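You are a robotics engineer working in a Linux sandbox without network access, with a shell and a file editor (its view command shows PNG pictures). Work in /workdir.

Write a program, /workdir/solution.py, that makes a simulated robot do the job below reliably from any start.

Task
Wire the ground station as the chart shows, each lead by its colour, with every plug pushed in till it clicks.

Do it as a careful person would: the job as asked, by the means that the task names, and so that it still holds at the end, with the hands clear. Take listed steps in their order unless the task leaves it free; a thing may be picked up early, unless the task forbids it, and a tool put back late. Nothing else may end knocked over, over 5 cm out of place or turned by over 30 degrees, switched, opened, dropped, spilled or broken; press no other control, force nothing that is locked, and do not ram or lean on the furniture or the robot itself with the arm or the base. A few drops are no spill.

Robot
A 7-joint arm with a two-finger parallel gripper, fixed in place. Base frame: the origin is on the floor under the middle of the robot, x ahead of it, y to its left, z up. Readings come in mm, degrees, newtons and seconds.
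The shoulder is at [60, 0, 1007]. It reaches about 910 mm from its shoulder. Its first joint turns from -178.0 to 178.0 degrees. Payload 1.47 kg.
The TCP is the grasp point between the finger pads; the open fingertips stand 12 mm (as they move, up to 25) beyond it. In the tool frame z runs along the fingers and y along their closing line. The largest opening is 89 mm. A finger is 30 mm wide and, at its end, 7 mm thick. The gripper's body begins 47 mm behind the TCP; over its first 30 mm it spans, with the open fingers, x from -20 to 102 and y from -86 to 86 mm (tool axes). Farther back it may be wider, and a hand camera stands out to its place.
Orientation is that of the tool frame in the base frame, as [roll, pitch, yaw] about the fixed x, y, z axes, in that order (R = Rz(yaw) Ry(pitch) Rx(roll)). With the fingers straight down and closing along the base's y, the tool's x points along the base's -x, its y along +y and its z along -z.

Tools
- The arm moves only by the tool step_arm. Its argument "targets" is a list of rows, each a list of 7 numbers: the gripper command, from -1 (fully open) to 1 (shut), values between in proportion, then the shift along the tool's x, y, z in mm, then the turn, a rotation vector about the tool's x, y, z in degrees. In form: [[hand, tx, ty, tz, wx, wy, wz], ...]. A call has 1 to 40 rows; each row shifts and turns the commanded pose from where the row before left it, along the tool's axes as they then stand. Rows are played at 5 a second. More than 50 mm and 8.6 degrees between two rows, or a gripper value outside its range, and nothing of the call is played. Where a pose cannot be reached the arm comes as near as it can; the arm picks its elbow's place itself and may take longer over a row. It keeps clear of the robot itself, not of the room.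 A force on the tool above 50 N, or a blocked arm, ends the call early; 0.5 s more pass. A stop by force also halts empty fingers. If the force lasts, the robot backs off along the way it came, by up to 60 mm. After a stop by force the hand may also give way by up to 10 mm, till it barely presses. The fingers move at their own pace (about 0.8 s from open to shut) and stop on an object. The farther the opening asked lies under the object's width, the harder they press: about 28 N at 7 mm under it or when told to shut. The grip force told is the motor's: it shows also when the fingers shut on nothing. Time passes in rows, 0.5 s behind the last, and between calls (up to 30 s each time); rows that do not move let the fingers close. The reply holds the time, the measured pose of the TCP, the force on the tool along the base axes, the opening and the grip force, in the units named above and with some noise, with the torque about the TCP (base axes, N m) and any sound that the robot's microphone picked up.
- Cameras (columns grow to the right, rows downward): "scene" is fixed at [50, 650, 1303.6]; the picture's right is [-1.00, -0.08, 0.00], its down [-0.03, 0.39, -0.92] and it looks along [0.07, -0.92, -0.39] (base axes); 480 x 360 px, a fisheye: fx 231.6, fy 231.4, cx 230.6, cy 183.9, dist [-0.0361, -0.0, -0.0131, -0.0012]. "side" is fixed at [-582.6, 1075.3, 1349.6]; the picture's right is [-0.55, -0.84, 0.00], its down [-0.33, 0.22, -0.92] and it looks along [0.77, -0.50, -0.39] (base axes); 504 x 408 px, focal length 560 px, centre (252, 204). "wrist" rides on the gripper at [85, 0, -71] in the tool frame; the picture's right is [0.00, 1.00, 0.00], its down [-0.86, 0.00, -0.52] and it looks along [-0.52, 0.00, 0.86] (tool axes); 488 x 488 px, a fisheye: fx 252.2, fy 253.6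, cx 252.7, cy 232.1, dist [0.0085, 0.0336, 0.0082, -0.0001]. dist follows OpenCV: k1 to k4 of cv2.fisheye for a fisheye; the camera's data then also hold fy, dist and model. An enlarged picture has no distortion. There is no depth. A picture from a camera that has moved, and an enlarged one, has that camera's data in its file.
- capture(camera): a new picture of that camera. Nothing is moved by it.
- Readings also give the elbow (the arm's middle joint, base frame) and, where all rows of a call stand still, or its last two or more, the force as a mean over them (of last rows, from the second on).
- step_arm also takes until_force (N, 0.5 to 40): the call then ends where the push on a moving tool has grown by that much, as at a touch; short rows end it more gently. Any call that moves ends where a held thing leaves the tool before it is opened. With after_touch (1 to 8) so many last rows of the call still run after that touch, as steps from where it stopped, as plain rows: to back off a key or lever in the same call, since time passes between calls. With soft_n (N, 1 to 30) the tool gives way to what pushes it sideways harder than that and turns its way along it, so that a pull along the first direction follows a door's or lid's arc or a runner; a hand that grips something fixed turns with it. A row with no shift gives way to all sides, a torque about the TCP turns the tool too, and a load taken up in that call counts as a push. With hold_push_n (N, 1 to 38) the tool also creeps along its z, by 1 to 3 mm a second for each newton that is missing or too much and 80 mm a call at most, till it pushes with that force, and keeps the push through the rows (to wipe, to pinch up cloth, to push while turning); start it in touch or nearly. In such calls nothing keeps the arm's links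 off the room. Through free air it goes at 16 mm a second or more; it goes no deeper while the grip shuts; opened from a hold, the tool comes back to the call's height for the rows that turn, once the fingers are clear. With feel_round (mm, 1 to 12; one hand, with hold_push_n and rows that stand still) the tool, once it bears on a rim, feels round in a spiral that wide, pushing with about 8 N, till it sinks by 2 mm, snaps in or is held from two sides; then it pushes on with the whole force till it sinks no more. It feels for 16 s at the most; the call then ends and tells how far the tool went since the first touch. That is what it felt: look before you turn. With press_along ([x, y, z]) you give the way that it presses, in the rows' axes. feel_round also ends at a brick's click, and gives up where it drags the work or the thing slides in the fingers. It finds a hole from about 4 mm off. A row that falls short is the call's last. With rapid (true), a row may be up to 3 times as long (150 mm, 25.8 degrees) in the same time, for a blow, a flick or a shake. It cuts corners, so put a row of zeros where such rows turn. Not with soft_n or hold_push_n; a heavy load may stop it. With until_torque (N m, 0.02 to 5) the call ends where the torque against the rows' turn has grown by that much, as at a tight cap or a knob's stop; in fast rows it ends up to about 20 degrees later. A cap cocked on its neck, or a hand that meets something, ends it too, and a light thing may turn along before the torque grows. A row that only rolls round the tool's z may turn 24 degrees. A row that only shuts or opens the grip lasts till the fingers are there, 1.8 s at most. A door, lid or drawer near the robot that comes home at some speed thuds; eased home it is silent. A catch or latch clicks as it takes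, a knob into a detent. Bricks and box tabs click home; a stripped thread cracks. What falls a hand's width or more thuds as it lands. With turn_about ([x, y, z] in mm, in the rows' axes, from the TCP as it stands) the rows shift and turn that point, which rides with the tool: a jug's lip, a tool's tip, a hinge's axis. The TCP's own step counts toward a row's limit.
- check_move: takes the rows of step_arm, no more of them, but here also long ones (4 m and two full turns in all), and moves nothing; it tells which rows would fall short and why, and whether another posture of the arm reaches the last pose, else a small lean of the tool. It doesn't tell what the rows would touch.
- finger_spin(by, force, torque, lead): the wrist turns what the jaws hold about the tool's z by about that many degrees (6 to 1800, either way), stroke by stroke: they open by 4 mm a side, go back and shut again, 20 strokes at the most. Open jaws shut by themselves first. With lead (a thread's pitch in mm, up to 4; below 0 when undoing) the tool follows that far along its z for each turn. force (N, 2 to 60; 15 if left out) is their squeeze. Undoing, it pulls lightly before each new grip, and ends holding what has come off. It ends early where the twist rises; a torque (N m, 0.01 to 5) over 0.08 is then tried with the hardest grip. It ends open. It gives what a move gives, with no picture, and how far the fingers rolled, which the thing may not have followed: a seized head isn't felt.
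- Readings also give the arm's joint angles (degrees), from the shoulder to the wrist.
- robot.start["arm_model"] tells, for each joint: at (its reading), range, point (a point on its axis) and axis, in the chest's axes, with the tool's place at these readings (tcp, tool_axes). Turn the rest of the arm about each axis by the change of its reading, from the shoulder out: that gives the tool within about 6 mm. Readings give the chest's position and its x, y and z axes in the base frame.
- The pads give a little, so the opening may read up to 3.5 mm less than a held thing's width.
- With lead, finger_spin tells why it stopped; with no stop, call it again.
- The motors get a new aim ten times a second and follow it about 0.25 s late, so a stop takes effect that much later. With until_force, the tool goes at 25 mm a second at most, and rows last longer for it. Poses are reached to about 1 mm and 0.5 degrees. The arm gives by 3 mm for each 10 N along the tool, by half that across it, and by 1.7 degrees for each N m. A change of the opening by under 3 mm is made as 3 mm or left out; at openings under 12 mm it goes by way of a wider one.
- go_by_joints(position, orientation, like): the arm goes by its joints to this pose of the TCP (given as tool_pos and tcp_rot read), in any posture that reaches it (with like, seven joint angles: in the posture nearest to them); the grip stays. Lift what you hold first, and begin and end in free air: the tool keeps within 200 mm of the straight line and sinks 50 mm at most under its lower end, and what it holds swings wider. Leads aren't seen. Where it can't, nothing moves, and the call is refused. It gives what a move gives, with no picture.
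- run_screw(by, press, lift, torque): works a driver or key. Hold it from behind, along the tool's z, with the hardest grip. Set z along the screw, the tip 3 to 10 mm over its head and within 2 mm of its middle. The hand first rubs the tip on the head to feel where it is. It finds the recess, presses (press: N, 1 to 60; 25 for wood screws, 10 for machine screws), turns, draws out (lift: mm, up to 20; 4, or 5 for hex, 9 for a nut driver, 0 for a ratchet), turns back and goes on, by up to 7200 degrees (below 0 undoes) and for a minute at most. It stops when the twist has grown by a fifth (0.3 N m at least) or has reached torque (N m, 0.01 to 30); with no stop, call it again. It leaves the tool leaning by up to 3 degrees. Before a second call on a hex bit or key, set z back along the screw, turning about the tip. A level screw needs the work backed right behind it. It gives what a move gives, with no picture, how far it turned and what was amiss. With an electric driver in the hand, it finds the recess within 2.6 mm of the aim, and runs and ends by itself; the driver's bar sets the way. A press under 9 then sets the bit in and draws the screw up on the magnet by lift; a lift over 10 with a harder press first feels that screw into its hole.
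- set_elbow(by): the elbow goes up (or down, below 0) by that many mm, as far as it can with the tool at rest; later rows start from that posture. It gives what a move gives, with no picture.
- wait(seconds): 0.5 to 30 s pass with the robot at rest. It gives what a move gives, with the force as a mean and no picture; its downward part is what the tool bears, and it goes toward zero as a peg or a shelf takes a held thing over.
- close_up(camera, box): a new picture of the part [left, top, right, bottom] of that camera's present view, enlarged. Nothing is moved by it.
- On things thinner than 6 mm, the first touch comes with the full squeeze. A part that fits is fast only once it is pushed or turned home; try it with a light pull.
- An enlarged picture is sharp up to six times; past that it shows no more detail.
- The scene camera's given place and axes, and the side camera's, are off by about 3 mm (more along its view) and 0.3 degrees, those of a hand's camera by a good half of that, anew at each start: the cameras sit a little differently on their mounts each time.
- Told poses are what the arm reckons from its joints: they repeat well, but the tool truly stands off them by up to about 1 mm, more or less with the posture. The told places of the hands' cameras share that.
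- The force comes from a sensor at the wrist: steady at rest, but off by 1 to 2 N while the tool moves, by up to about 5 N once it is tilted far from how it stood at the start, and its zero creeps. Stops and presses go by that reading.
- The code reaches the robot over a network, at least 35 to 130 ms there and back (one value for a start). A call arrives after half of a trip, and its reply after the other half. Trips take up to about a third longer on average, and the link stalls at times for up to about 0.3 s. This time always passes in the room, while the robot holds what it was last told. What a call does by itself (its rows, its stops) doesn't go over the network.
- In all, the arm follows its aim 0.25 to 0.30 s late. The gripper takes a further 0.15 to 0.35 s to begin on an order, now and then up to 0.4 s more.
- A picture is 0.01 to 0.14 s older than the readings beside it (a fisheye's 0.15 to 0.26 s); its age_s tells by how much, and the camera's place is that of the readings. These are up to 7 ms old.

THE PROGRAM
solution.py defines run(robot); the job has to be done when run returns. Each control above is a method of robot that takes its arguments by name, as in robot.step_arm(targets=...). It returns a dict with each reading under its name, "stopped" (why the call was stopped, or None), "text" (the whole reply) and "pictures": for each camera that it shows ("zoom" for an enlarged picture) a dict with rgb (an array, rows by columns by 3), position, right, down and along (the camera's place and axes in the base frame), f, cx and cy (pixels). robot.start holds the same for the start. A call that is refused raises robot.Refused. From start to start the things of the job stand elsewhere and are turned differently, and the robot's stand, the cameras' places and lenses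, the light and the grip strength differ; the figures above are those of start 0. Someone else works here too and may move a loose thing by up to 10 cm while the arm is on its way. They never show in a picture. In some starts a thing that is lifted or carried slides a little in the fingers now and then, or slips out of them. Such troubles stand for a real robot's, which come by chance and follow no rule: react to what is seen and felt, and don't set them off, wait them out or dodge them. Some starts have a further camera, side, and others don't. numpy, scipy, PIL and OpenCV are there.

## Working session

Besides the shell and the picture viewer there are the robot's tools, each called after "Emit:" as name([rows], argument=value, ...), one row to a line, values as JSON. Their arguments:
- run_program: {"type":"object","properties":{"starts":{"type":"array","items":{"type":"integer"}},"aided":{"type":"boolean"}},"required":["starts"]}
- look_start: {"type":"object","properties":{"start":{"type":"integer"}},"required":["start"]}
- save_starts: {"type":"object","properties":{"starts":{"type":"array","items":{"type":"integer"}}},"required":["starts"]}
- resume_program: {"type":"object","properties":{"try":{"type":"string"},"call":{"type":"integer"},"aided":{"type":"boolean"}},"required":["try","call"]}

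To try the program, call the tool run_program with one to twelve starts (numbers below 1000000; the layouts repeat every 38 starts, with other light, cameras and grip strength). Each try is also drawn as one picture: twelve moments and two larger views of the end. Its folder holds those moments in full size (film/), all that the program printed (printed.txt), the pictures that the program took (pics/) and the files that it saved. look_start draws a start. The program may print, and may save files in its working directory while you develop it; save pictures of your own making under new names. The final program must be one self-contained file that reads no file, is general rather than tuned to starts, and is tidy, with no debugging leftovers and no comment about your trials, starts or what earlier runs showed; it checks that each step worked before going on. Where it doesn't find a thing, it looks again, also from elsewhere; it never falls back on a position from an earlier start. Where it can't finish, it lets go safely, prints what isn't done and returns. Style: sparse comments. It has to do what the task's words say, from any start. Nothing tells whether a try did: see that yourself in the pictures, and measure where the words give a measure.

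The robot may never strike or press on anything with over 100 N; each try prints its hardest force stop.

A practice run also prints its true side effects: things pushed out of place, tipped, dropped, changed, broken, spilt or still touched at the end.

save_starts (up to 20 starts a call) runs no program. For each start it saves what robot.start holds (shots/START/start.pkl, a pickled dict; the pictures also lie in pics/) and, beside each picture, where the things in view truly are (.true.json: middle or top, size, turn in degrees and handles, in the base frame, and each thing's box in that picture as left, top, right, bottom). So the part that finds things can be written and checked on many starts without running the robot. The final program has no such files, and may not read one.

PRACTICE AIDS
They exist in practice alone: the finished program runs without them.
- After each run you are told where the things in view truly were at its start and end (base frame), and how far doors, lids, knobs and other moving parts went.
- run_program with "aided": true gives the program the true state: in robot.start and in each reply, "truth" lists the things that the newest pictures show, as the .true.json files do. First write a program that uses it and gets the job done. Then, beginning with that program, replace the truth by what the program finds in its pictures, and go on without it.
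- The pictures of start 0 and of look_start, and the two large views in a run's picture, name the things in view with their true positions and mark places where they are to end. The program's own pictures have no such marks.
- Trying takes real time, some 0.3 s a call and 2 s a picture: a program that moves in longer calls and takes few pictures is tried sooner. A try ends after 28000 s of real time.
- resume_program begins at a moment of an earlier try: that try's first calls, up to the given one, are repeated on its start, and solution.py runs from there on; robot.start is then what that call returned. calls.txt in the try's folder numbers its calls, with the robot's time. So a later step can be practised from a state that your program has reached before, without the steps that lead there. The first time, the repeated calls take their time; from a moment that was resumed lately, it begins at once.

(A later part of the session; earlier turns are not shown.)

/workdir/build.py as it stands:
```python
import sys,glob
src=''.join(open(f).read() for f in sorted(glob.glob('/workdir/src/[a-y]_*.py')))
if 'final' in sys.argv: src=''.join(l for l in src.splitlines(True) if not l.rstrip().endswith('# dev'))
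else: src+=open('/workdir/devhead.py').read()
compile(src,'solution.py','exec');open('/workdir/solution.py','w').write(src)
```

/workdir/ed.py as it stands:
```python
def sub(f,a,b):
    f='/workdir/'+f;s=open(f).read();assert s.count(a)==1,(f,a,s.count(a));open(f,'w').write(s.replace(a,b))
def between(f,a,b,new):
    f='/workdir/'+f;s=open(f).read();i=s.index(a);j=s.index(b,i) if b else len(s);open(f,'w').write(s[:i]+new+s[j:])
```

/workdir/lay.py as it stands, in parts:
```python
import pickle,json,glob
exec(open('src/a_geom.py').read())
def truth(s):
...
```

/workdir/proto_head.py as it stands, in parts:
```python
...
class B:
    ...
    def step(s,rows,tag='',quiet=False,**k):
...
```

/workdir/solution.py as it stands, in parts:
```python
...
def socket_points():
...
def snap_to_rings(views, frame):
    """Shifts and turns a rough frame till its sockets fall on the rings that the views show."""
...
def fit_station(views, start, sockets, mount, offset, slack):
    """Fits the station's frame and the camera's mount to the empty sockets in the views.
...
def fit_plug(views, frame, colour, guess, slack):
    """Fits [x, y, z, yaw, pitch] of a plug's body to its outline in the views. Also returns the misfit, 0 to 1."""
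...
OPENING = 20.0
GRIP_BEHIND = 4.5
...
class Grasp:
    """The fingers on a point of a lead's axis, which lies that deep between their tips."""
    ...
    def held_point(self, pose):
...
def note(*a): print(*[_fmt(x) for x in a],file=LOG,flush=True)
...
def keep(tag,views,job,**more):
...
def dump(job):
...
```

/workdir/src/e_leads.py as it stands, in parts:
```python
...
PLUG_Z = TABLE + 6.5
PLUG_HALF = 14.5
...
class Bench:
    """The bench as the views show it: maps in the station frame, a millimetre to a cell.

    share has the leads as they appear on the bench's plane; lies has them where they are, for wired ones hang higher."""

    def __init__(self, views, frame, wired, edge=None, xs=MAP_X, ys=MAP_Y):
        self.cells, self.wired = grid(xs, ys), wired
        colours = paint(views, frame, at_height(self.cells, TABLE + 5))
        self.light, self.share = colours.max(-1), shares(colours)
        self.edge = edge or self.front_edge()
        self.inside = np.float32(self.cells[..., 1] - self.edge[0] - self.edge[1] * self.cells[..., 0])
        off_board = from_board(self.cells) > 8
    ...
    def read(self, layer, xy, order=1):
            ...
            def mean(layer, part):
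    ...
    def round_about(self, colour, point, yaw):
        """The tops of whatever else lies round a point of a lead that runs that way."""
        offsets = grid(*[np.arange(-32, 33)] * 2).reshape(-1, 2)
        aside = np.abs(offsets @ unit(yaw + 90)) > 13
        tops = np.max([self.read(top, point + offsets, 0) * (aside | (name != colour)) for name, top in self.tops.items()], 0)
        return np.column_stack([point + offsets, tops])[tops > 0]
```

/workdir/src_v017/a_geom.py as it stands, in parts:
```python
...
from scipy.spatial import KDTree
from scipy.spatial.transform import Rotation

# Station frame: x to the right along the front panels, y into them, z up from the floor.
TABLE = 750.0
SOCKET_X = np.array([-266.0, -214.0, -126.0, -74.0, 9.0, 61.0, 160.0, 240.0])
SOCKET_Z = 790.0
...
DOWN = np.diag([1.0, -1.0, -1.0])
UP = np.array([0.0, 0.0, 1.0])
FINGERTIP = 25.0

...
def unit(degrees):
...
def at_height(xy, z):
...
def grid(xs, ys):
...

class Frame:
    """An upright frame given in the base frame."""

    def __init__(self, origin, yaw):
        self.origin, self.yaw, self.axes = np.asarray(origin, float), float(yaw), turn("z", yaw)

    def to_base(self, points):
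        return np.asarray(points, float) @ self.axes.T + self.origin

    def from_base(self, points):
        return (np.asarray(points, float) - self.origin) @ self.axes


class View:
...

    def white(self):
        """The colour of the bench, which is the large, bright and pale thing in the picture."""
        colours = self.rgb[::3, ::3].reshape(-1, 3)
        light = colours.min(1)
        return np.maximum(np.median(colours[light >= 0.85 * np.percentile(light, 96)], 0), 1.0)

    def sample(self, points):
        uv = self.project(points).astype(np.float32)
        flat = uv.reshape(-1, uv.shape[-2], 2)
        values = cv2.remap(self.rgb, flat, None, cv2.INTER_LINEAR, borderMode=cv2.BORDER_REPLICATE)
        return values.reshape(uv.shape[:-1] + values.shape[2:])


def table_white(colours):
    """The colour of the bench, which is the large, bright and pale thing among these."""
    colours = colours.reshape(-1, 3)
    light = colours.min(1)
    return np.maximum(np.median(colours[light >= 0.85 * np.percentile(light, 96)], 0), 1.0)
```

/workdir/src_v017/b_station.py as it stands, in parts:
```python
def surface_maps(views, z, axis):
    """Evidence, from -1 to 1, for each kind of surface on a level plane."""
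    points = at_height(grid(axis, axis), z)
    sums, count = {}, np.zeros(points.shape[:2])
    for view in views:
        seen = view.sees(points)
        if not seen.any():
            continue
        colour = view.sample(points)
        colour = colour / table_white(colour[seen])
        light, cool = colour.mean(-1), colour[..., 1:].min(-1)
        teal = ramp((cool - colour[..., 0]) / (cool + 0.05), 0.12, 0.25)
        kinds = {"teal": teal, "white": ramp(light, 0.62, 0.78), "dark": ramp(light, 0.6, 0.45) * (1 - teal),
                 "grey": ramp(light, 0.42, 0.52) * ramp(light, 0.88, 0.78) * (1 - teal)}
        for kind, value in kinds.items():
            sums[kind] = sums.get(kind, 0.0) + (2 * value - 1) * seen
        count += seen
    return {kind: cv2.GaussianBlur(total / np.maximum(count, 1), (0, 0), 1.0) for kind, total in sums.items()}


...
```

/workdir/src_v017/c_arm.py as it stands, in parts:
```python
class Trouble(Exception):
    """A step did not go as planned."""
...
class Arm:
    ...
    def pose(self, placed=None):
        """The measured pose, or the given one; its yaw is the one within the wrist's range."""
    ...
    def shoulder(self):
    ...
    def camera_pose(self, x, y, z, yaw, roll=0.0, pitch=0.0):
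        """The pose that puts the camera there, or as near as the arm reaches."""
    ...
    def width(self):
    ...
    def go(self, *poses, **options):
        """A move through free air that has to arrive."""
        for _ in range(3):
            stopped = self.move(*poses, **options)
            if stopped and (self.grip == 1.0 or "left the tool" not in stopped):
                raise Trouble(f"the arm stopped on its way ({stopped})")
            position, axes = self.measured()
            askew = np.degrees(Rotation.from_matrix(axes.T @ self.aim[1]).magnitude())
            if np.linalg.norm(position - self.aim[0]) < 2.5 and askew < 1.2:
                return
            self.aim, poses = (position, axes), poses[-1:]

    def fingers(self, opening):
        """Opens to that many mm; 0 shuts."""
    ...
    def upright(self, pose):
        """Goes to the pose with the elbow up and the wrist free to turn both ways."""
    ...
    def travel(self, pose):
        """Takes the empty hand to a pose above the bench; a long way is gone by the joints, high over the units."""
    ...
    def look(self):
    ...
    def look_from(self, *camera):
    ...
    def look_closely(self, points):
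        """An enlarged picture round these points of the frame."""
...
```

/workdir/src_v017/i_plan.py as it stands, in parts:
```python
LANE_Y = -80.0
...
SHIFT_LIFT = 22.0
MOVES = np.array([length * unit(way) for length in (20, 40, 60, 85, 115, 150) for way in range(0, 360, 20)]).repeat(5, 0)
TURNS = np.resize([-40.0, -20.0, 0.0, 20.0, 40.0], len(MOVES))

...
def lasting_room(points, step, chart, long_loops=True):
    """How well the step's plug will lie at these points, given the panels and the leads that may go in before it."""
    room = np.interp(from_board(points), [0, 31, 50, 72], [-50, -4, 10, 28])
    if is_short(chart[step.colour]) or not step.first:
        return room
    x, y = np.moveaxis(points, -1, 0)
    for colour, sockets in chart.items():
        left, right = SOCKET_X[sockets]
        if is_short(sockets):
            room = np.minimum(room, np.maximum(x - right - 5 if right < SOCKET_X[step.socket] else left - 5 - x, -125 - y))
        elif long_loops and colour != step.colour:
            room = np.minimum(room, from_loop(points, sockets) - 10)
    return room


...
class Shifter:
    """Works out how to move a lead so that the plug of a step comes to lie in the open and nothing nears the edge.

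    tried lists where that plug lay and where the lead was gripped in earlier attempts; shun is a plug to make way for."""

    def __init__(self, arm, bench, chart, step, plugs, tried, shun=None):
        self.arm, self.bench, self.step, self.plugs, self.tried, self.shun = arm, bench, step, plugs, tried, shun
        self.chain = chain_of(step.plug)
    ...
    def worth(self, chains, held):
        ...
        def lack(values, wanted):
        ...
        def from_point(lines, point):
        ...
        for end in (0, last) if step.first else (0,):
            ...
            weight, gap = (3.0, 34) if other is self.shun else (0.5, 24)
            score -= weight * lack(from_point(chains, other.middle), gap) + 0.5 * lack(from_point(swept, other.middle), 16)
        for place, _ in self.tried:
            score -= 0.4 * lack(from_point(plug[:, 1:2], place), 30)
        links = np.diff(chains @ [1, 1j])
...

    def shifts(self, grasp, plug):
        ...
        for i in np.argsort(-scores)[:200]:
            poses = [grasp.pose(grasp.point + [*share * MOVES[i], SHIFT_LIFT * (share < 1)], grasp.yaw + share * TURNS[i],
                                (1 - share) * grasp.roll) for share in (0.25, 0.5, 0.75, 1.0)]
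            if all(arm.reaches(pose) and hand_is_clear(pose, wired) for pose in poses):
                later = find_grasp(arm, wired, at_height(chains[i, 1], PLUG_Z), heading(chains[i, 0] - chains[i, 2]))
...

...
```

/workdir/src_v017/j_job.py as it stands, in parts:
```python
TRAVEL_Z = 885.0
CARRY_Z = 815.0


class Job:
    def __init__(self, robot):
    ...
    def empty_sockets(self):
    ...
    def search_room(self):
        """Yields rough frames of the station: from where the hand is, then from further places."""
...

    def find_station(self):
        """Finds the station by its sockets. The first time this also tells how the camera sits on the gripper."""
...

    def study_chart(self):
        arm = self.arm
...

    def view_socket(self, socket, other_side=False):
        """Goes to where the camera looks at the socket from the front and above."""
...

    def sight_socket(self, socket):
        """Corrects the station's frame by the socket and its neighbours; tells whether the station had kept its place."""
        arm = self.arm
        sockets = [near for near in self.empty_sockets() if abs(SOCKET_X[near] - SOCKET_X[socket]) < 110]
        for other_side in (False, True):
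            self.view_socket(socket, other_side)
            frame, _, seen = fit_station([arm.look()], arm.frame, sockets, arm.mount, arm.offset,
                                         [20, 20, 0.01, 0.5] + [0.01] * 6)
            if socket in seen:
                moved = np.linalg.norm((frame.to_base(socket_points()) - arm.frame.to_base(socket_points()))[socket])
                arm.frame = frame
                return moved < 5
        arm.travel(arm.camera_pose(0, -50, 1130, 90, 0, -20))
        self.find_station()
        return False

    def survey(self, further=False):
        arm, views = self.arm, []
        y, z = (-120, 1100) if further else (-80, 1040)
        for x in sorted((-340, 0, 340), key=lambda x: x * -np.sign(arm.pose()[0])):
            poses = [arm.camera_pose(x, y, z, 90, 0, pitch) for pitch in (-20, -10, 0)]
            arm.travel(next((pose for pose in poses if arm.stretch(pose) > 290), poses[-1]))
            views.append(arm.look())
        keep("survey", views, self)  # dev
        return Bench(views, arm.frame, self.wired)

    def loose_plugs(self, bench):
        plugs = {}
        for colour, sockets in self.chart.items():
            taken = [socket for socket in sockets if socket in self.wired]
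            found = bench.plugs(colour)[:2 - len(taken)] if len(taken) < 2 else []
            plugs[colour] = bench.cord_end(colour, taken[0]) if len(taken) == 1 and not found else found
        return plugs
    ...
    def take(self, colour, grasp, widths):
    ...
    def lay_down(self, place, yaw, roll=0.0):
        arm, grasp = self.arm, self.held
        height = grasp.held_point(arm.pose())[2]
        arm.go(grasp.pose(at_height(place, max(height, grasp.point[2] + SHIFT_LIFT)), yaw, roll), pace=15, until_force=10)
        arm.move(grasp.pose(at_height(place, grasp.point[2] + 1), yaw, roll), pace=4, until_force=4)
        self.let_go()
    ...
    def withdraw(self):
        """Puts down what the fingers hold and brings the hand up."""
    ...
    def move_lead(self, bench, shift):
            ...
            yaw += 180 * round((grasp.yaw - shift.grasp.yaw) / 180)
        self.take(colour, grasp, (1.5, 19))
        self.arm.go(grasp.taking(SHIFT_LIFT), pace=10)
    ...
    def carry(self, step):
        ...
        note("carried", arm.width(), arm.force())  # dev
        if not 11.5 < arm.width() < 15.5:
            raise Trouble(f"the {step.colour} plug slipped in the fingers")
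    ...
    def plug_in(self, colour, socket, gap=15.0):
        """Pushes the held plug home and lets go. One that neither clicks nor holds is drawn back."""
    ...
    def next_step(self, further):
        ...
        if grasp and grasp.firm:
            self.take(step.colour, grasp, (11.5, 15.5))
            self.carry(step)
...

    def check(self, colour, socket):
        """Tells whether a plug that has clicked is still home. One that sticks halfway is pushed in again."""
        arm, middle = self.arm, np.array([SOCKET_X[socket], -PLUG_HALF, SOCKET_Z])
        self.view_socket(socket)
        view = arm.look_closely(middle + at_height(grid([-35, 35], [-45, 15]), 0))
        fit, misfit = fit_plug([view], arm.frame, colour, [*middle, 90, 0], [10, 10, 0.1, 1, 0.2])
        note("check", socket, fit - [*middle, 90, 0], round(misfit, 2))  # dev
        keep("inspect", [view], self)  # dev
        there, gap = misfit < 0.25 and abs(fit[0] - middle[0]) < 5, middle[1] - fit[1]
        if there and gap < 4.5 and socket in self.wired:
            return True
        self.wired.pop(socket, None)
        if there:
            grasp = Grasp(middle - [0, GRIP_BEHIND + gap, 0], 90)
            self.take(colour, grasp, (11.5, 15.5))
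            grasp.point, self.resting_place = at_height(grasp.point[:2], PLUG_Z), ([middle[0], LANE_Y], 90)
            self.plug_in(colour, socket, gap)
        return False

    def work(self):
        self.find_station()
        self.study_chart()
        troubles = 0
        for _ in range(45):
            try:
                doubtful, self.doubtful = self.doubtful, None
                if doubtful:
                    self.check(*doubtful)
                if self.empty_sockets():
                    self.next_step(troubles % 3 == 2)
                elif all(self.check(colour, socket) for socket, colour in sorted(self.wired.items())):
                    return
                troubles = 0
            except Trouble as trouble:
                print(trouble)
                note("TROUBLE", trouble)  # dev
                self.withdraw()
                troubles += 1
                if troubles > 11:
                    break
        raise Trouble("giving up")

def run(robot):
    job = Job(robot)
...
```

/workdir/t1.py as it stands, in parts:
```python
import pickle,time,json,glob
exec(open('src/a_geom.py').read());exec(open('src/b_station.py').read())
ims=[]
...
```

```bash
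cd /workdir && python3 - <<'EOF'
from ed import *
J='src/j_job.py'
between(J,'    def find_station(self):','    def study_chart(self):','''    def align_by_sockets(self):
        """Refines the frame by the empty sockets. The first time this also tells how the camera sits on the hand."""
        arm, sockets = self.arm, self.empty_sockets()
        views = [arm.look_from(x, -130, 965, yaw) for x, yaw in ((30, 15), (280, 15), (-30, 165), (-290, 165))]
        if self.calibrated:
            slack, needed = [50, 50, 1.0, 10] + [0.01] * 6, 3
        else:
            arm.offset = np.mean([view.told_offset for view in views], 0)
            slack, needed = [50, 50, 1.0, 10] + [2.5] * 3 + [0.3] * 3, 5
        frame, mount, seen = fit_station(views, snap_to_rings(views, arm.frame), sockets, arm.mount, arm.offset, slack)
        if len(seen) >= needed:
            arm.frame, arm.mount, self.calibrated = frame, mount, True
        return len(seen) >= needed

    def align_by_plugs(self):
        """Refines the frame by the plugs that are in, and returns the sockets of those that stand in line."""
        offsets = {socket: self.sight_plug(colour, socket) for socket, colour in sorted(self.wired.items())}
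        sockets = [socket for socket in offsets if offsets[socket] is not None]
        if len(sockets) < 3:
            return []
        frame, (across, deep) = self.arm.frame, np.transpose([offsets[socket] for socket in sockets])
        slope, depth = siegelslopes(deep, SOCKET_X[sockets])
        self.arm.frame = Frame(frame.to_base([np.median(across), depth, 0.0]), frame.yaw + np.degrees(slope))
        note("aligned", np.median(across), depth, np.degrees(slope), depth + slope * SOCKET_X[sockets] - deep)  # dev
        return [socket for socket, gap in zip(sockets, depth + slope * SOCKET_X[sockets] - deep) if gap < 3]

    def overlook(self):
        self.arm.travel(self.arm.camera_pose(0, -50, 1130, 90, 0, -20))

    def find_station(self):
        arm, last_known = self.arm, self.arm.frame
        if self.calibrated:
            self.overlook()
        try:
            for rough in self.search_room():
                arm.frame = rough
                arm.upright(arm.camera_pose(0, -50, 1130, 90))
                arm.fingers(OPENING)
                if self.align_by_plugs() if len(self.wired) > 3 else self.align_by_sockets():
                    note("frame", arm.frame.origin, arm.frame.yaw, "shoulder", arm.shoulder())  # dev
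                    return
            raise Trouble("the station was not found")
        except Trouble:
            arm.frame = last_known
            raise

''')
between(J,'    def sight_socket(self, socket):','    def survey(self','''    def sight_socket(self, socket):
        """Corrects the frame by the socket and its neighbours; tells whether the station had kept its place."""
        arm, last_known = self.arm, self.arm.frame
        sockets = [near for near in self.empty_sockets() if abs(SOCKET_X[near] - SOCKET_X[socket]) < 110]

        def kept_place(frame):
            return np.abs(last_known.from_base(frame.to_base(socket_points())) - socket_points()).max() < 5

        for other_side in (False, True):
            self.view_socket(socket, other_side)
            frame, _, seen = fit_station([arm.look()], arm.frame, sockets, arm.mount, arm.offset,
                                         [20, 20, 0.01, 0.5] + [0.01] * 6)
            if socket in seen and kept_place(frame):
                arm.frame = frame
                return True
        self.find_station()
        return kept_place(arm.frame)

    def sight_plug(self, colour, socket):
        """How far a plug at that socket is from home, along and into the panels; None where there is none."""
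        arm, middle = self.arm, np.array([SOCKET_X[socket], -PLUG_HALF, SOCKET_Z])
        for other_side in (False, True):
            self.view_socket(socket, other_side)
            view = arm.look_closely(middle + at_height(grid([-35, 35], [-45, 15]), 0))
            fit, misfit = fit_plug([view], arm.frame, colour, [*middle, 90, 0], [10, 10, 0.1, 1, 0.2])
            note("check", socket, fit - [*middle, 90, 0], round(misfit, 2))  # dev
            keep("inspect", [view], self)  # dev
            if misfit < 0.25:
                return fit[:2] - middle[:2]
        return None

''')
between(J,'    def check(self, colour, socket):','def run(robot):','''    def check(self, colour, socket):
        """Tells whether a plug that has clicked is still home. One that sticks halfway is pushed in again."""
        offset = self.sight_plug(colour, socket)
        there = offset is not None and abs(offset[0]) < 5
        if there and offset[1] > -4.5 and socket in self.wired:
            return True
        self.wired.pop(socket, None)
        if there:
            x, y = SOCKET_X[socket], offset[1] - PLUG_HALF - GRIP_BEHIND
            grasp = Grasp(np.array([x, y, SOCKET_Z]), 90)
            self.take(colour, grasp, PLUG_WIDTHS)
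            grasp.point, self.resting_place = np.array([x, y, PLUG_Z]), ([x, LANE_Y], 90)
            self.plug_in(colour, socket, -offset[1])
        return False

    def all_home(self):
        in_line = self.align_by_plugs()
        if len(in_line) < 5:
            self.find_station()
        others = [socket for socket in range(8) if socket not in in_line]
        return all(self.check(self.wired[socket], socket) for socket in others)

    def work(self):
        self.find_station()
        self.study_chart()
        troubles = 0
        for _ in range(45):
            try:
                if troubles % 4 == 3:
                    self.find_station()
                doubtful, self.doubtful = self.doubtful, None
                if doubtful:
                    self.check(*doubtful)
                if self.empty_sockets():
                    self.next_step(troubles % 3 == 2)
                elif self.all_home():
                    self.overlook()
                    return
                troubles = 0
            except Trouble as trouble:
                print(trouble)
                note("TROUBLE", trouble)  # dev
                self.withdraw()
                troubles += 1
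                if troubles > 11:
                    break
        raise Trouble("giving up")


''')
sub(J,'CARRY_Z = 815.0\n','CARRY_Z = 815.0\nPLUG_WIDTHS = (11.5, 15.5)\nLEAD_WIDTHS = (1.5, 19.0)\n')
sub(J,'self.take(colour, grasp, (1.5, 19))','self.take(colour, grasp, LEAD_WIDTHS)')
sub(J,'self.take(step.colour, grasp, (11.5, 15.5))','self.take(step.colour, grasp, PLUG_WIDTHS)')
sub(J,'if not 11.5 < arm.width() < 15.5:','if not PLUG_WIDTHS[0] < arm.width() < PLUG_WIDTHS[1]:')
sub(J,'''        height = grasp.held_point(arm.pose())[2]
        arm.go(grasp.pose(at_height(place, max(height, grasp.point[2] + SHIFT_LIFT)), yaw, roll), pace=15, until_force=10)
''','''        height = max(grasp.held_point(arm.pose())[2], grasp.point[2] + SHIFT_LIFT)
        arm.go(grasp.pose(at_height(place, height), yaw, roll), pace=15, until_force=10)
''')
sub('src/a_geom.py','from scipy.spatial.transform import Rotation\n','from scipy.spatial.transform import Rotation\nfrom scipy.stats import siegelslopes\n')
# one white
sub('src/a_geom.py','''class Frame:
''','''def bench_white(colours):
    """The colour of the bench, which is the large, bright and pale thing among these."""
    colours = colours.reshape(-1, 3)
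    light = colours.min(1)
    return np.maximum(np.median(colours[light >= 0.85 * np.percentile(light, 96)], 0), 1.0)


class Frame:
''')
between('src/a_geom.py','    def white(self):','    def sample(self','''    def white(self):
        return bench_white(self.rgb[::3, ::3])

''')
between('src/b_station.py','def table_white','def surface_maps','')
sub('src/b_station.py','table_white(','bench_white(')
sub('src/c_arm.py','''raise Trouble(f"the arm stopped on its way ({stopped})")''','''raise Trouble(f"a move ended early ({stopped.split(';')[0]})")''')
# long lines
sub('src/e_leads.py','''    share has the leads as they appear on the bench's plane; lies has them where they are, for wired ones hang higher."""''','''    share has the leads as they appear on the bench's plane; lies allows for the wired ones hanging higher."""''')
sub('src/e_leads.py','''        tops = np.max([self.read(top, point + offsets, 0) * (aside | (name != colour)) for name, top in self.tops.items()], 0)
''','''        tops = np.max([self.read(top, point + offsets, 0) * (aside | (name != colour))
                       for name, top in self.tops.items()], 0)
''')
P='src/i_plan.py'
sub(P,'''MOVES = np.array([length * unit(way) for length in (20, 40, 60, 85, 115, 150) for way in range(0, 360, 20)]).repeat(5, 0)
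''','''MOVES = np.repeat([span * unit(way) for span in (20, 40, 60, 85, 115, 150) for way in range(0, 360, 20)], 5, 0)
''')
sub(P,'''            room = np.minimum(room, np.maximum(x - right - 5 if right < SOCKET_X[step.socket] else left - 5 - x, -125 - y))
''','''            beside = x - right if right < SOCKET_X[step.socket] else left - x
            room = np.minimum(room, np.maximum(beside - 5, -125 - y))
''')
sub(P,'''    tried lists where that plug lay and where the lead was gripped in earlier attempts; shun is a plug to make way for."""''','''    tried lists where that plug has lain and where the lead was then gripped; shun is a plug to make way for."""''')
sub(P,'''            score -= weight * lack(from_point(chains, other.middle), gap) + 0.5 * lack(from_point(swept, other.middle), 16)
''','''            score -= weight * lack(from_point(chains, other.middle), gap)
            score -= 0.5 * lack(from_point(swept, other.middle), 16)
''')
sub(P,'''            poses = [grasp.pose(grasp.point + [*share * MOVES[i], SHIFT_LIFT * (share < 1)], grasp.yaw + share * TURNS[i],
                                (1 - share) * grasp.roll) for share in (0.25, 0.5, 0.75, 1.0)]
''','''            poses = [grasp.pose(grasp.point + [*part * MOVES[i], SHIFT_LIFT * (part < 1)], grasp.yaw + part * TURNS[i],
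                                (1 - part) * grasp.roll) for part in (0.25, 0.5, 0.75, 1.0)]
''')
EOF
cat > drill.py <<'EOF'

# ---- recovery drills (development only) ----
DONE=set()
_next,_home=Job.next_step,Job.all_home
def once(k):
    if k in DONE: return False
    DONE.add(k);note('NOTE drill',k);return True
def upset(self,d,a):
    f=self.arm.frame;self.arm.frame=Frame(f.to_base([*d,0]),f.yaw+a)
def next_step(self,further):
    if len(self.wired)==2 and once('frame2'): upset(self,[18,-12],2.5)
    if len(self.wired)==5 and once('frame5'): upset(self,[-6,-3],-1.5)
    if len(self.wired)==7 and once('frame7'): upset(self,[45,-20],3)
    return _next(self,further)
def all_home(self):
    if once('frame8'): upset(self,[3,5],1.0)
    return _home(self)
Job.next_step,Job.all_home=next_step,all_home
EOF
python3 build.py final && awk 'length>120' solution.py; python3 build.py && cat drill.py >> solution.py && python3 -c "import solution"
```

```text
    share has the leads as they appear on the bench's plane; lies has them where they are, for wired ones hang higher."""
        tops = np.max([self.read(top, point + offsets, 0) * (aside | (name != colour)) for name, top in self.tops.items()], 0)
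MOVES = np.array([length * unit(way) for length in (20, 40, 60, 85, 115, 150) for way in range(0, 360, 20)]).repeat(5, 0)
            room = np.minimum(room, np.maximum(x - right - 5 if right < SOCKET_X[step.socket] else left - 5 - x, -125 - y))
    tried lists where that plug lay and where the lead was gripped in earlier attempts; shun is a plug to make way for."""
            score -= weight * lack(from_point(chains, other.middle), gap) + 0.5 * lack(from_point(swept, other.middle), 16)
            poses = [grasp.pose(grasp.point + [*share * MOVES[i], SHIFT_LIFT * (share < 1)], grasp.yaw + share * TURNS[i],Traceback (most recent call last):
  File "<stdin>", line 157, in <module>
  File "/workdir/ed.py", line 4, in between
    f='/workdir/'+f;s=open(f).read();i=s.index(a);j=s.index(b,i) if b else len(s);open(f,'w').write(s[:i]+new+s[j:])
                                       ~~~~~~~^^^
ValueError: substring not found
```

Emit:
run_program(starts=[172,173,174])

```text
start 172: the program ran to its end; ended at 993 s after 535 calls; force stops 0; side effects: none; picture: runs/020_start172/film.png
truly, at the start (base frame, mm): red lead middle [378.0, 660.0, 754.0]; red plug middle [377.0, 782.0, 756.0], turned -1.0 degrees; red plug middle [374.0, 537.0, 756.0], turned 179.0 degrees; yellow lead middle [405.0, 521.0, 753.0]; yellow plug middle [420.0, 740.0, 756.0], turned -3.0 degrees; yellow plug middle [395.0, 302.0, 756.0], turned 177.0 degrees; green lead middle [410.0, 47.0, 754.0]; green plug middle [400.0, 172.0, 756.0], turned 6.0 degrees; green plug middle [426.0, -76.0, 756.0], turned -174.0 degrees; blue lead middle [357.0, 172.0, 753.0]; blue plug middle [362.0, 405.0, 756.0], turned -2.0 degrees; blue plug middle [346.0, -60.0, 756.0],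 turned 178.0 degrees; ground station middle [585.0, 292.0, 848.0], turned -89.0 degrees
truly, at the end (base frame, mm): red lead middle [360.0, 458.0, 784.0]; red plug middle [425.0, 503.0, 790.0], turned -89.0 degrees; red plug middle [427.0, 415.0, 790.0], turned -88.0 degrees; yellow lead middle [339.0, 416.0, 768.0]; yellow plug middle [426.0, 554.0, 790.0], turned -87.0 degrees; yellow plug middle [433.0, 280.0, 790.0], turned -89.0 degrees; green lead middle [367.0, 177.0, 784.0]; green plug middle [433.0, 228.0, 790.0], turned -88.0 degrees; green plug middle [435.0, 129.0, 790.0], turned -89.0 degrees; blue lead middle [343.0, 202.0, 774.0]; blue plug middle [429.0, 362.0, 790.0], turned -87.0 degrees; blue plug middle [436.0, 49.0, 790.0], turned -89.0 degrees; ground station middle [585.0, 292.0, 848.0], turned -89.0 degrees
the station has moved
the station has moved
the station has moved
All eight plugs have clicked home.

start 173: the program ran to its end; ended at 808 s after 430 calls; force stops 0; side effects: none; picture: runs/020_start173/film.png
truly, at the start (base frame, mm): red lead middle [270.0, 447.0, 754.0]; red plug middle [168.0, 515.0, 756.0], turned 55.0 degrees; red plug middle [368.0, 374.0, 756.0], turned -125.0 degrees; yellow lead middle [423.0, 338.0, 753.0]; yellow plug middle [274.0, 500.0, 756.0], turned 43.0 degrees; yellow plug middle [575.0, 180.0, 756.0], turned -137.0 degrees; green lead middle [647.0, 150.0, 754.0]; green plug middle [565.0, 243.0, 756.0], turned 43.0 degrees; green plug middle [734.0, 60.0, 756.0], turned -137.0 degrees; blue lead middle [678.0, 73.0, 753.0]; blue plug middle [481.0, 197.0, 756.0], turned 57.0 degrees; blue plug middle [872.0, -55.0, 756.0], turned -123.0 degrees
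truly, at the end (base frame, mm): red lead middle [396.0, 390.0, 784.0]; red plug middle [418.0, 466.0, 790.0], turned -50.0 degrees; red plug middle [476.0, 399.0, 790.0], turned -49.0 degrees; yellow lead middle [407.0, 344.0, 769.0]; yellow plug middle [387.0, 507.0, 790.0], turned -49.0 degrees; yellow plug middle [565.0, 298.0, 790.0], turned -50.0 degrees; green lead middle [581.0, 178.0, 784.0]; green plug middle [600.0, 259.0, 790.0], turned -49.0 degrees; green plug middle [664.0, 184.0, 790.0], turned -50.0 degrees; blue lead middle [545.0, 182.0, 770.0]; blue plug middle [509.0, 359.0, 790.0], turned -48.0 degrees; blue plug middle [714.0, 122.0, 790.0], turned -49.0 degrees; ground station middle [676.0, 405.0, 848.0], turned -49.0 degrees
truly, parts that move: yellow mailer right inner wall turns from 90 (shut) to 0 (open) degrees: -0 at the start, -0 to -0 on the way, -0 at the end; yellow mailer right outer wall turns from 90 (shut) to 0 (open) degrees: -0 at the start, -0 to -0 on the way, -0 at the end
the station has moved
the station has moved
the station has moved
All eight plugs have clicked home.

start 174: the program ran to its end; ended at 844 s after 444 calls; force stops 0; side effects: none; picture: runs/020_start174/film.png
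truly, at the start (base frame, mm): red lead middle [301.0, 331.0, 755.0]; red plug middle [224.0, 426.0, 756.0], turned 39.0 degrees; red plug middle [366.0, 228.0, 757.0], turned -148.0 degrees; yellow lead middle [426.0, 210.0, 753.0]; yellow plug middle [255.0, 347.0, 756.0], turned 52.0 degrees; yellow plug middle [601.0, 77.0, 756.0], turned -128.0 degrees; green lead middle [760.0, -32.0, 754.0]; green plug middle [682.0, 65.0, 756.0], turned 40.0 degrees; green plug middle [843.0, -125.0, 756.0], turned -140.0 degrees; blue lead middle [623.0, 8.0, 754.0]; blue plug middle [491.0, 198.0, 757.0], turned 27.0 degrees; blue plug middle [770.0, -172.0, 756.0], turned -139.0 degrees
truly, at the end (base frame, mm): red lead middle [365.0, 305.0, 784.0]; red plug middle [382.0, 382.0, 790.0], turned -46.0 degrees; red plug middle [444.0, 320.0, 790.0], turned -45.0 degrees; yellow lead middle [379.0, 260.0, 769.0]; yellow plug middle [347.0, 421.0, 790.0], turned -46.0 degrees; yellow plug middle [541.0, 226.0, 790.0], turned -46.0 degrees; green lead middle [563.0, 106.0, 785.0]; green plug middle [577.0, 188.0, 790.0], turned -45.0 degrees; green plug middle [646.0, 117.0, 790.0], turned -46.0 degrees; blue lead middle [528.0, 108.0, 769.0]; blue plug middle [481.0, 283.0, 790.0], turned -44.0 degrees; blue plug middle [701.0, 60.0, 789.0], turned -47.0 degrees; ground station middle [643.0, 339.0, 848.0], turned -45.0 degrees
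truly, parts that move: yellow mailer right inner wall turns from 90 (shut) to 0 (open) degrees: -0 at the start, -0 to -0 on the way, -0 at the end; yellow mailer right wall top turns from 90 (shut) to 0 (open) degrees: -0 at the start, -0 to -0 on the way, -0 at the end; yellow mailer right front ear turns from 90 (shut) to 0 (open) degrees: -0 at the start, -0 to -0 on the way, -0 at the end
the station has moved
the station has moved
the station has moved
All eight plugs have clicked home.
```

```bash
cd /workdir && grep -n "table_white" src/*.py; python3 - <<'EOF'
from ed import *
between('src/a_geom.py','\n\ndef table_white',None,'')
sub('src/b_station.py','table_white(','bench_white(')
sub('src/c_arm.py','''raise Trouble(f"the arm stopped on its way ({stopped})")''','''raise Trouble(f"a move ended early ({stopped.split(';')[0]})")''')
sub('src/e_leads.py','''    share has the leads as they appear on the bench's plane; lies has them where they are, for wired ones hang higher."""''','''    share has the leads as they appear on the bench's plane; lies allows for the wired ones hanging higher."""''')
sub('src/e_leads.py','''        tops = np.max([self.read(top, point + offsets, 0) * (aside | (name != colour)) for name, top in self.tops.items()], 0)
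''','''        tops = np.max([self.read(top, point + offsets, 0) * (aside | (name != colour))
                       for name, top in self.tops.items()], 0)
''')
P='src/i_plan.py'
sub(P,'''MOVES = np.array([length * unit(way) for length in (20, 40, 60, 85, 115, 150) for way in range(0, 360, 20)]).repeat(5, 0)
''','''MOVES = np.repeat([span * unit(way) for span in (20, 40, 60, 85, 115, 150) for way in range(0, 360, 20)], 5, 0)
''')
sub(P,'''            room = np.minimum(room, np.maximum(x - right - 5 if right < SOCKET_X[step.socket] else left - 5 - x, -125 - y))
''','''            beside = x - right if right < SOCKET_X[step.socket] else left - x
            room = np.minimum(room, np.maximum(beside - 5, -125 - y))
''')
sub(P,'''    tried lists where that plug lay and where the lead was gripped in earlier attempts; shun is a plug to make way for."""''','''    tried lists where that plug has lain and where the lead was then gripped; shun is a plug to make way for."""''')
sub(P,'''            score -= weight * lack(from_point(chains, other.middle), gap) + 0.5 * lack(from_point(swept, other.middle), 16)
''','''            score -= weight * lack(from_point(chains, other.middle), gap)
            score -= 0.5 * lack(from_point(swept, other.middle), 16)
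''')
sub(P,'''            poses = [grasp.pose(grasp.point + [*share * MOVES[i], SHIFT_LIFT * (share < 1)], grasp.yaw + share * TURNS[i],
                                (1 - share) * grasp.roll) for share in (0.25, 0.5, 0.75, 1.0)]
''','''            poses = [grasp.pose(grasp.point + [*part * MOVES[i], SHIFT_LIFT * (part < 1)], grasp.yaw + part * TURNS[i],
                                (1 - part) * grasp.roll) for part in (0.25, 0.5, 0.75, 1.0)]
''')
EOF
tail -12 src/a_geom.py; head -5 src/b_station.py; python3 build.py final && awk 'length>120' solution.py; python3 -c "import solution"; python3 lg.py 020 | cut -c1-900; for s in 172 173 174; do echo == $s; grep -E '^(aligned|frame|locate)' runs/020_start$s/log.txt | cut -c1-170; done
```

```text
src/a_geom.py:128:def table_white(colours):
src/b_station.py:10:        colour = colour / table_white(colour[seen])
        finger = (depth < tip + 6) & (side > 0.68 * half - 4) & (side < half + 17)
        linkage = depth < tip - 42 - 0.5 * np.maximum(side - half - 20, 0)
        return inside & ~finger & ~(linkage & (side > 0.68 * half - 4)) & (depth > -37)

    def white(self):
        return bench_white(self.rgb[::3, ::3])

    def sample(self, points):
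        uv = self.project(points).astype(np.float32)
        flat = uv.reshape(-1, uv.shape[-2], 2)
        values = cv2.remap(self.rgb, flat, None, cv2.INTER_LINEAR, borderMode=cv2.BORDER_REPLICATE)
        return values.reshape(uv.shape[:-1] + values.shape[2:])
def surface_maps(views, z, axis):
    """Evidence, from -1 to 1, for each kind of surface on a level plane."""
    points = at_height(grid(axis, axis), z)
    sums, count = {}, np.zeros(points.shape[:2])
    for view in views:
020_start172 | G5@54 shiftB:plug>[-76.5,-80.3] (-112,-81) | R2@98 (-255,-66) snap10 | R1@174 (-288,-96) snap11 drill frame2 | G5@237 shiftB:plug>[-62.9,-78.2] (-98,-67 r-8 d3.7) | G5@279 shiftG:plug>[93.1,-98.9] (104,-49 r-22 d-0.4) | G5@319 !!the station has moved | G5@373 (115,-110) snap14 | G6@450 shiftG:cord>[176.9,-115] (173,-95 d8.8) | G6@486 (226,-114) snap15 | B3@561 (-42,-93) snap15 drill frame5 | B7@631 !!the station has moved | B7@674 (307,-118) snap16 | Y4@747 (-22,-55 r15 d1.7) snap5 drill frame7 | Y0@816 !!the station has moved | Y0@866 shiftY:cord>[-78.4,-154.8] (-108,-103 d10.1) | Y0@908 (-282,-70) snap16 drill frame8 end 8 993.3
020_start173 | R2@44 shiftY:plug>[-411.5,-102.8] (-326,-102) | R2@86 (-182,-115) felt[0.7,-6.8,-0.2] snap11 | R1@176 (-284,-144) snap5 drill frame2 | G5@232 !!the station has moved | G5@284 (59,-51 r-8 d3.7) snap16 | G6@358 (214,-84 r8 p-8 d1.6) felt[0.2,-7.8,1.0] snap15 | Y4@429 (-3,-81) snap8 drill frame5 | Y0@490 !!the station has moved | Y0@537 (-337,-105) snap12 | B3@599 (37,-142) snap9 drill frame7 | B7@671 !!the station has moved | B7@724 (303,-61) snap16 drill frame8 end 8 807.8
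020_start174 | R2@42 shiftY:plug>[-421,-129.5] (-271,-130) | R2@87 (-120,-133 d1.5) snap12 | R1@157 (-288,-113 d1.5) snap14 drill frame2 | G5@218 shiftG:cord>[312.1,-79.7] (319,-40 d1.5) | G5@256 !!the station has moved | G5@305 (225,-73) snap14 | G6@384 (214,-108 d1.5) snap15 | B3@450 (-43,-89 d1.5) snap14 drill frame5 | B7@521 !!the station has moved | B7@569 (304,-128) snap9 | Y4@629 (1,-88 r-8 d3.7) snap9 drill frame7 | Y0@693 !!the station has moved | Y0@747 (-342,-124) felt[0.6,-4.6,-0.0] snap16 drill frame8 end 8 844.2
== 172
locate 0.54 [437.5, 289.9, 0.0] -89.0
frame [445.2, 288.6, -0.1] -88.73 shoulder [280.0, -391.5, 1007.1]
locate 0.82 [438.3, 286.3, 0.0] -88.5
frame [445.1, 288.8, -0.0] -88.74 shoulder [280.3, -391.4, 1007.0]
locate 0.83 [438.3, 289.3, 0.0] -89.0
aligned 1.13 5.78 0.22 [0.0, 0.1, -0.7, -0.1, 0.2]
frame [444.1, 288.2, 0.0] -88.78 shoulder [280.0, -390.2, 1007.0]
locate 0.76 [438.3, 289.3, 0.0] -88.5
aligned 1.17 6.39 -0.17 [-0.0, 0.5, -0.4, -0.9, 0.6, 1.5, 0.0]
frame [444.8, 288.3, 0.0] -88.67 shoulder [279.3, -391.3, 1007.0]
aligned -2.14 -6.0 -1.05 [0.0, -0.0, 0.5, -0.2, -0.7, 0.6, 0.8, -0.5]
== 173
locate 0.46 [569.3, 310.8, 0.0] -50.0
frame [569.3, 314.0, 0.2] -49.41 shoulder [-93.0, -591.1, 1006.8]
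locate 0.8 [563.3, 307.8, 0.0] -49.5
frame [569.2, 313.8, 0.4] -49.38 shoulder [-93.3, -590.8, 1006.6]
locate 0.81 [566.3, 307.8, 0.0] -49.0
aligned -3.29 5.36 -0.48 [-0.1, 0.0, 0.6, -0.4, 0.0]
frame [568.2, 313.8, 0.0] -49.48 shoulder [-91.6, -590.2, 1007.0]
locate 0.77 [563.3, 307.8, 0.0] -49.5
aligned -1.15 7.4 -0.09 [-0.1, 0.0, 0.1, 1.3, 0.7, -0.6, -0.9]
frame [568.2, 313.5, 0.0] -49.59 shoulder [-90.7, -590.2, 1007.0]
aligned -3.21 -6.67 -0.79 [-0.9, -0.0, 0.0, 1.2, 0.8, -0.6, -0.1, 0.0]
== 174
locate 0.74 [540.3, 238.2, 0.0] -44.5
frame [543.2, 240.8, 0.2] -45.44 shoulder [-167.5, -513.2, 1006.8]
locate 0.81 [540.3, 235.2, 0.0] -44.5
frame [543.3, 241.0, 0.1] -45.44 shoulder [-167.4, -513.4, 1006.9]
locate 0.8 [540.3, 235.2, 0.0] -46.0
aligned -1.98 4.56 0.45 [-0.2, 0.2, -0.9, 0.1, 0.0]
frame [542.2, 239.8, 0.0] -45.55 shoulder [-166.5, -512.2, 1007.0]
locate 0.75 [540.3, 235.2, 0.0] -44.5
aligned -2.26 4.84 -0.99 [-0.1, 0.1, 0.0, -0.4, 0.4, 0.6, -0.4]
frame [542.1, 240.3, 0.0] -45.49 shoulder [-166.6, -512.2, 1007.0]
aligned -3.51 -6.36 -1.02 [0.1, -0.2, -0.1, 0.2, -1.0, 0.2, 0.2, -0.4]
```

```bash
cd /workdir && python3 - <<'EOF'
from ed import *
J='src/j_job.py'
sub(J,'''        self.find_station()
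        self.study_chart()
        troubles = 0
        for _ in range(45):
            try:
                if troubles % 4 == 3:
                    self.find_station()
''','''        troubles = 0
        for _ in range(45):
            try:
                if not self.calibrated or troubles % 4 == 3:
                    self.find_station()
                if not self.chart:
                    self.study_chart()
''')
sub(J,'''                elif self.all_home():
                    self.overlook()
                    return
''','''                elif self.all_home():
                    self.overlook()
                    return
''')
between(J,'def run(robot):',None,'''def run(robot):
    job = Job(robot)
    try:
        job.work()
        print("All eight plugs have clicked home.")
    except (Trouble, robot.Refused) as trouble:
        print(trouble)
        job.withdraw()
        empty = [socket + 1 for socket in job.empty_sockets()]
        print("Not done:", f"sockets {empty}, counted from the left" if empty else "the last look at the plugs")
    finally:  # dev
        dump(job)  # dev
''')
s=open('build.py').read()
s=s.replace("src=''.join(open(f).read() for f in sorted(glob.glob('/workdir/src/[a-y]_*.py')))","src='\\n\\n\\n'.join(open(f).read().strip('\\n') for f in sorted(glob.glob('/workdir/src/[a-y]_*.py')))+'\\n'")
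open('build.py','w').write(s)
EOF
python3 build.py final && python3 - <<'EOF'
import ast,re,builtins
src=open('/workdir/solution.py').read();t=ast.parse(src)
defs=set()
for n in ast.walk(t):
    if isinstance(n,(ast.FunctionDef,ast.ClassDef)): defs.add(n.name)
    if isinstance(n,ast.Name) and isinstance(n.ctx,ast.Store): defs.add(n.id)
    if isinstance(n,ast.Attribute) and isinstance(n.ctx,ast.Store): defs.add(n.attr)
    if isinstance(n,ast.arg): defs.add(n.arg)
    if isinstance(n,ast.alias): defs.add(n.asname or n.name)
    if isinstance(n,ast.ExceptHandler) and n.name: defs.add(n.name)
loads={n.id for n in ast.walk(t) if isinstance(n,ast.Name) and isinstance(n.ctx,ast.Load)}
attrs={n.attr for n in ast.walk(t) if isinstance(n,ast.Attribute) and isinstance(n.ctx,ast.Load)}
print('unused',sorted(d for d in defs if d not in loads|attrs and not d.startswith('_')))
print('undefined',sorted(l for l in loads if l not in defs and not hasattr(builtins,l)))
for f in ast.walk(t):
    if isinstance(f,ast.FunctionDef):
        st={n.id for n in ast.walk(f) if isinstance(n,ast.Name) and isinstance(n.ctx,ast.Store)}|{a.arg for a in f.args.args}
        ld={n.id for n in ast.walk(f) if isinstance(n,ast.Name) and isinstance(n.ctx,ast.Load)}
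        u=st-ld-{'_','self'}
        if u: print(f.name,u)
print(len(src.splitlines()),'lines', max(map(len,src.splitlines())), re.findall(r'\n{4,}',src))
EOF
grep -n -E '#|open\(|pickle|truth|note|keep\(' solution.py; sed -n '/^TRAVEL_Z/,/def survey/p' solution.py
```

```text
unused ['UP']
undefined []
1369 lines 120 []
12:# Station frame: x to the right along the front panels, y into them, z up from the floor.
946:        # A plug near the fingers is lifted with them, and its cord may then spring straight.
TRAVEL_Z = 885.0
CARRY_Z = 815.0
PLUG_WIDTHS = (11.5, 15.5)
LEAD_WIDTHS = (1.5, 19.0)


class Job:
    def __init__(self, robot):
        self.arm = Arm(robot)
        self.chart, self.wired = None, {}
        self.tried = {colour: [] for colour in COLOURS}
        self.calibrated, self.doubtful = False, None
        self.held, self.resting_place = None, None

    def empty_sockets(self):
        return [socket for socket in range(8) if socket not in self.wired]

    def search_room(self):
        """Yields rough frames of the station: from where the hand is, then from further places."""
        arm = self.arm
        views = [arm.look()]
        offset = arm.measured()[0] - SHOULDER
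        for swing in (None, 0, -45, 45):
            if swing is not None:
                arm.frame = Frame([*SHOULDER[:2], 0.0], heading(offset) + swing - 90)
                if not arm.upright([0, 380, 1150, 90, 0, -20]):
                    continue
                views = views[1 if swing == 0 else 0:] + [arm.look()]
            frame, score = locate_station(views)
            if score > 0.22:
                yield frame

    def align_by_sockets(self):
        """Refines the frame by the empty sockets. The first time this also tells how the camera sits on the hand."""
        arm, sockets = self.arm, self.empty_sockets()
        views = [arm.look_from(x, -130, 965, yaw) for x, yaw in ((30, 15), (280, 15), (-30, 165), (-290, 165))]
        if self.calibrated:
            slack, needed = [50, 50, 1.0, 10] + [0.01] * 6, 3
        else:
            arm.offset = np.mean([view.told_offset for view in views], 0)
            slack, needed = [50, 50, 1.0, 10] + [2.5] * 3 + [0.3] * 3, 5
        frame, mount, seen = fit_station(views, snap_to_rings(views, arm.frame), sockets, arm.mount, arm.offset, slack)
        if len(seen) >= needed:
            arm.frame, arm.mount, self.calibrated = frame, mount, True
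        return len(seen) >= needed

    def align_by_plugs(self):
        """Refines the frame by the plugs that are in, and returns the sockets of those that stand in line."""
        offsets = {socket: self.sight_plug(colour, socket) for socket, colour in sorted(self.wired.items())}
        sockets = [socket for socket in offsets if offsets[socket] is not None]
        if len(sockets) < 3:
            return []
        frame, (across, deep) = self.arm.frame, np.transpose([offsets[socket] for socket in sockets])
        slope, depth = siegelslopes(deep, SOCKET_X[sockets])
        self.arm.frame = Frame(frame.to_base([np.median(across), depth, 0.0]), frame.yaw + np.degrees(slope))
        return [socket for socket, gap in zip(sockets, depth + slope * SOCKET_X[sockets] - deep) if gap < 3]

    def overlook(self):
        self.arm.travel(self.arm.camera_pose(0, -50, 1130, 90, 0, -20))

    def find_station(self):
        arm, last_known = self.arm, self.arm.frame
        if self.calibrated:
            self.overlook()
        try:
            for rough in self.search_room():
                arm.frame = rough
                arm.upright(arm.camera_pose(0, -50, 1130, 90))
                arm.fingers(OPENING)
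                if self.align_by_plugs() if len(self.wired) > 3 else self.align_by_sockets():
                    return
            raise Trouble("the station was not found")
        except Trouble:
            arm.frame = last_known
            raise

    def study_chart(self):
        arm = self.arm
        sides = (1, -1) if arm.shoulder()[0] > -75 else (-1, 1)
        for y, z in ((-20, 1130), (60, 1180)):
            for side in sides:
                arm.go(arm.camera_pose(-75 + 90 * side, y, z, 90 - 90 * side, 35 * side), rest=2)
                self.chart = (read_chart(arm.look_closely(chart_plane(20)[2:-2, 5:-7]), arm.frame)
                              or read_chart(arm.look(), arm.frame))
                if self.chart:
                    return
        raise Trouble("the chart could not be read")

    def view_socket(self, socket, other_side=False):
        """Goes to where the camera looks at the socket from the front and above."""
        arm, x = self.arm, SOCKET_X[socket]
        side = 1 if (arm.outward([x, -120]) < 90) != other_side else -1
        arm.travel(arm.camera_pose(x + 50 * side, -120, 956, 90 - 75 * side))

    def sight_socket(self, socket):
        """Corrects the frame by the socket and its neighbours; tells whether the station had kept its place."""
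        arm, last_known = self.arm, self.arm.frame
        sockets = [near for near in self.empty_sockets() if abs(SOCKET_X[near] - SOCKET_X[socket]) < 110]

        def kept_place(frame):
            return np.abs(last_known.from_base(frame.to_base(socket_points())) - socket_points()).max() < 5

        for other_side in (False, True):
            self.view_socket(socket, other_side)
            frame, _, seen = fit_station([arm.look()], arm.frame, sockets, arm.mount, arm.offset,
                                         [20, 20, 0.01, 0.5] + [0.01] * 6)
            if socket in seen and kept_place(frame):
                arm.frame = frame
                return True
        self.find_station()
        return kept_place(arm.frame)

    def sight_plug(self, colour, socket):
        """How far a plug at that socket is from home, along and into the panels; None where there is none."""
        arm, middle = self.arm, np.array([SOCKET_X[socket], -PLUG_HALF, SOCKET_Z])
        for other_side in (False, True):
            self.view_socket(socket, other_side)
            view = arm.look_closely(middle + at_height(grid([-35, 35], [-45, 15]), 0))
            fit, misfit = fit_plug([view], arm.frame, colour, [*middle, 90, 0], [10, 10, 0.1, 1, 0.2])
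            if misfit < 0.25:
                return fit[:2] - middle[:2]
        return None

    def survey(self, further=False):
```

```bash
cd /workdir && python3 - <<'EOF'
from ed import *
sub('src/a_geom.py','UP = np.array([0.0, 0.0, 1.0])\n','')
EOF
python3 build.py final && python3 -c "import solution" && cp solution.py final_v1.py && md5sum solution.py
```

```text
8c6482a5278093d99fb3c62be287a5e7  solution.py
```

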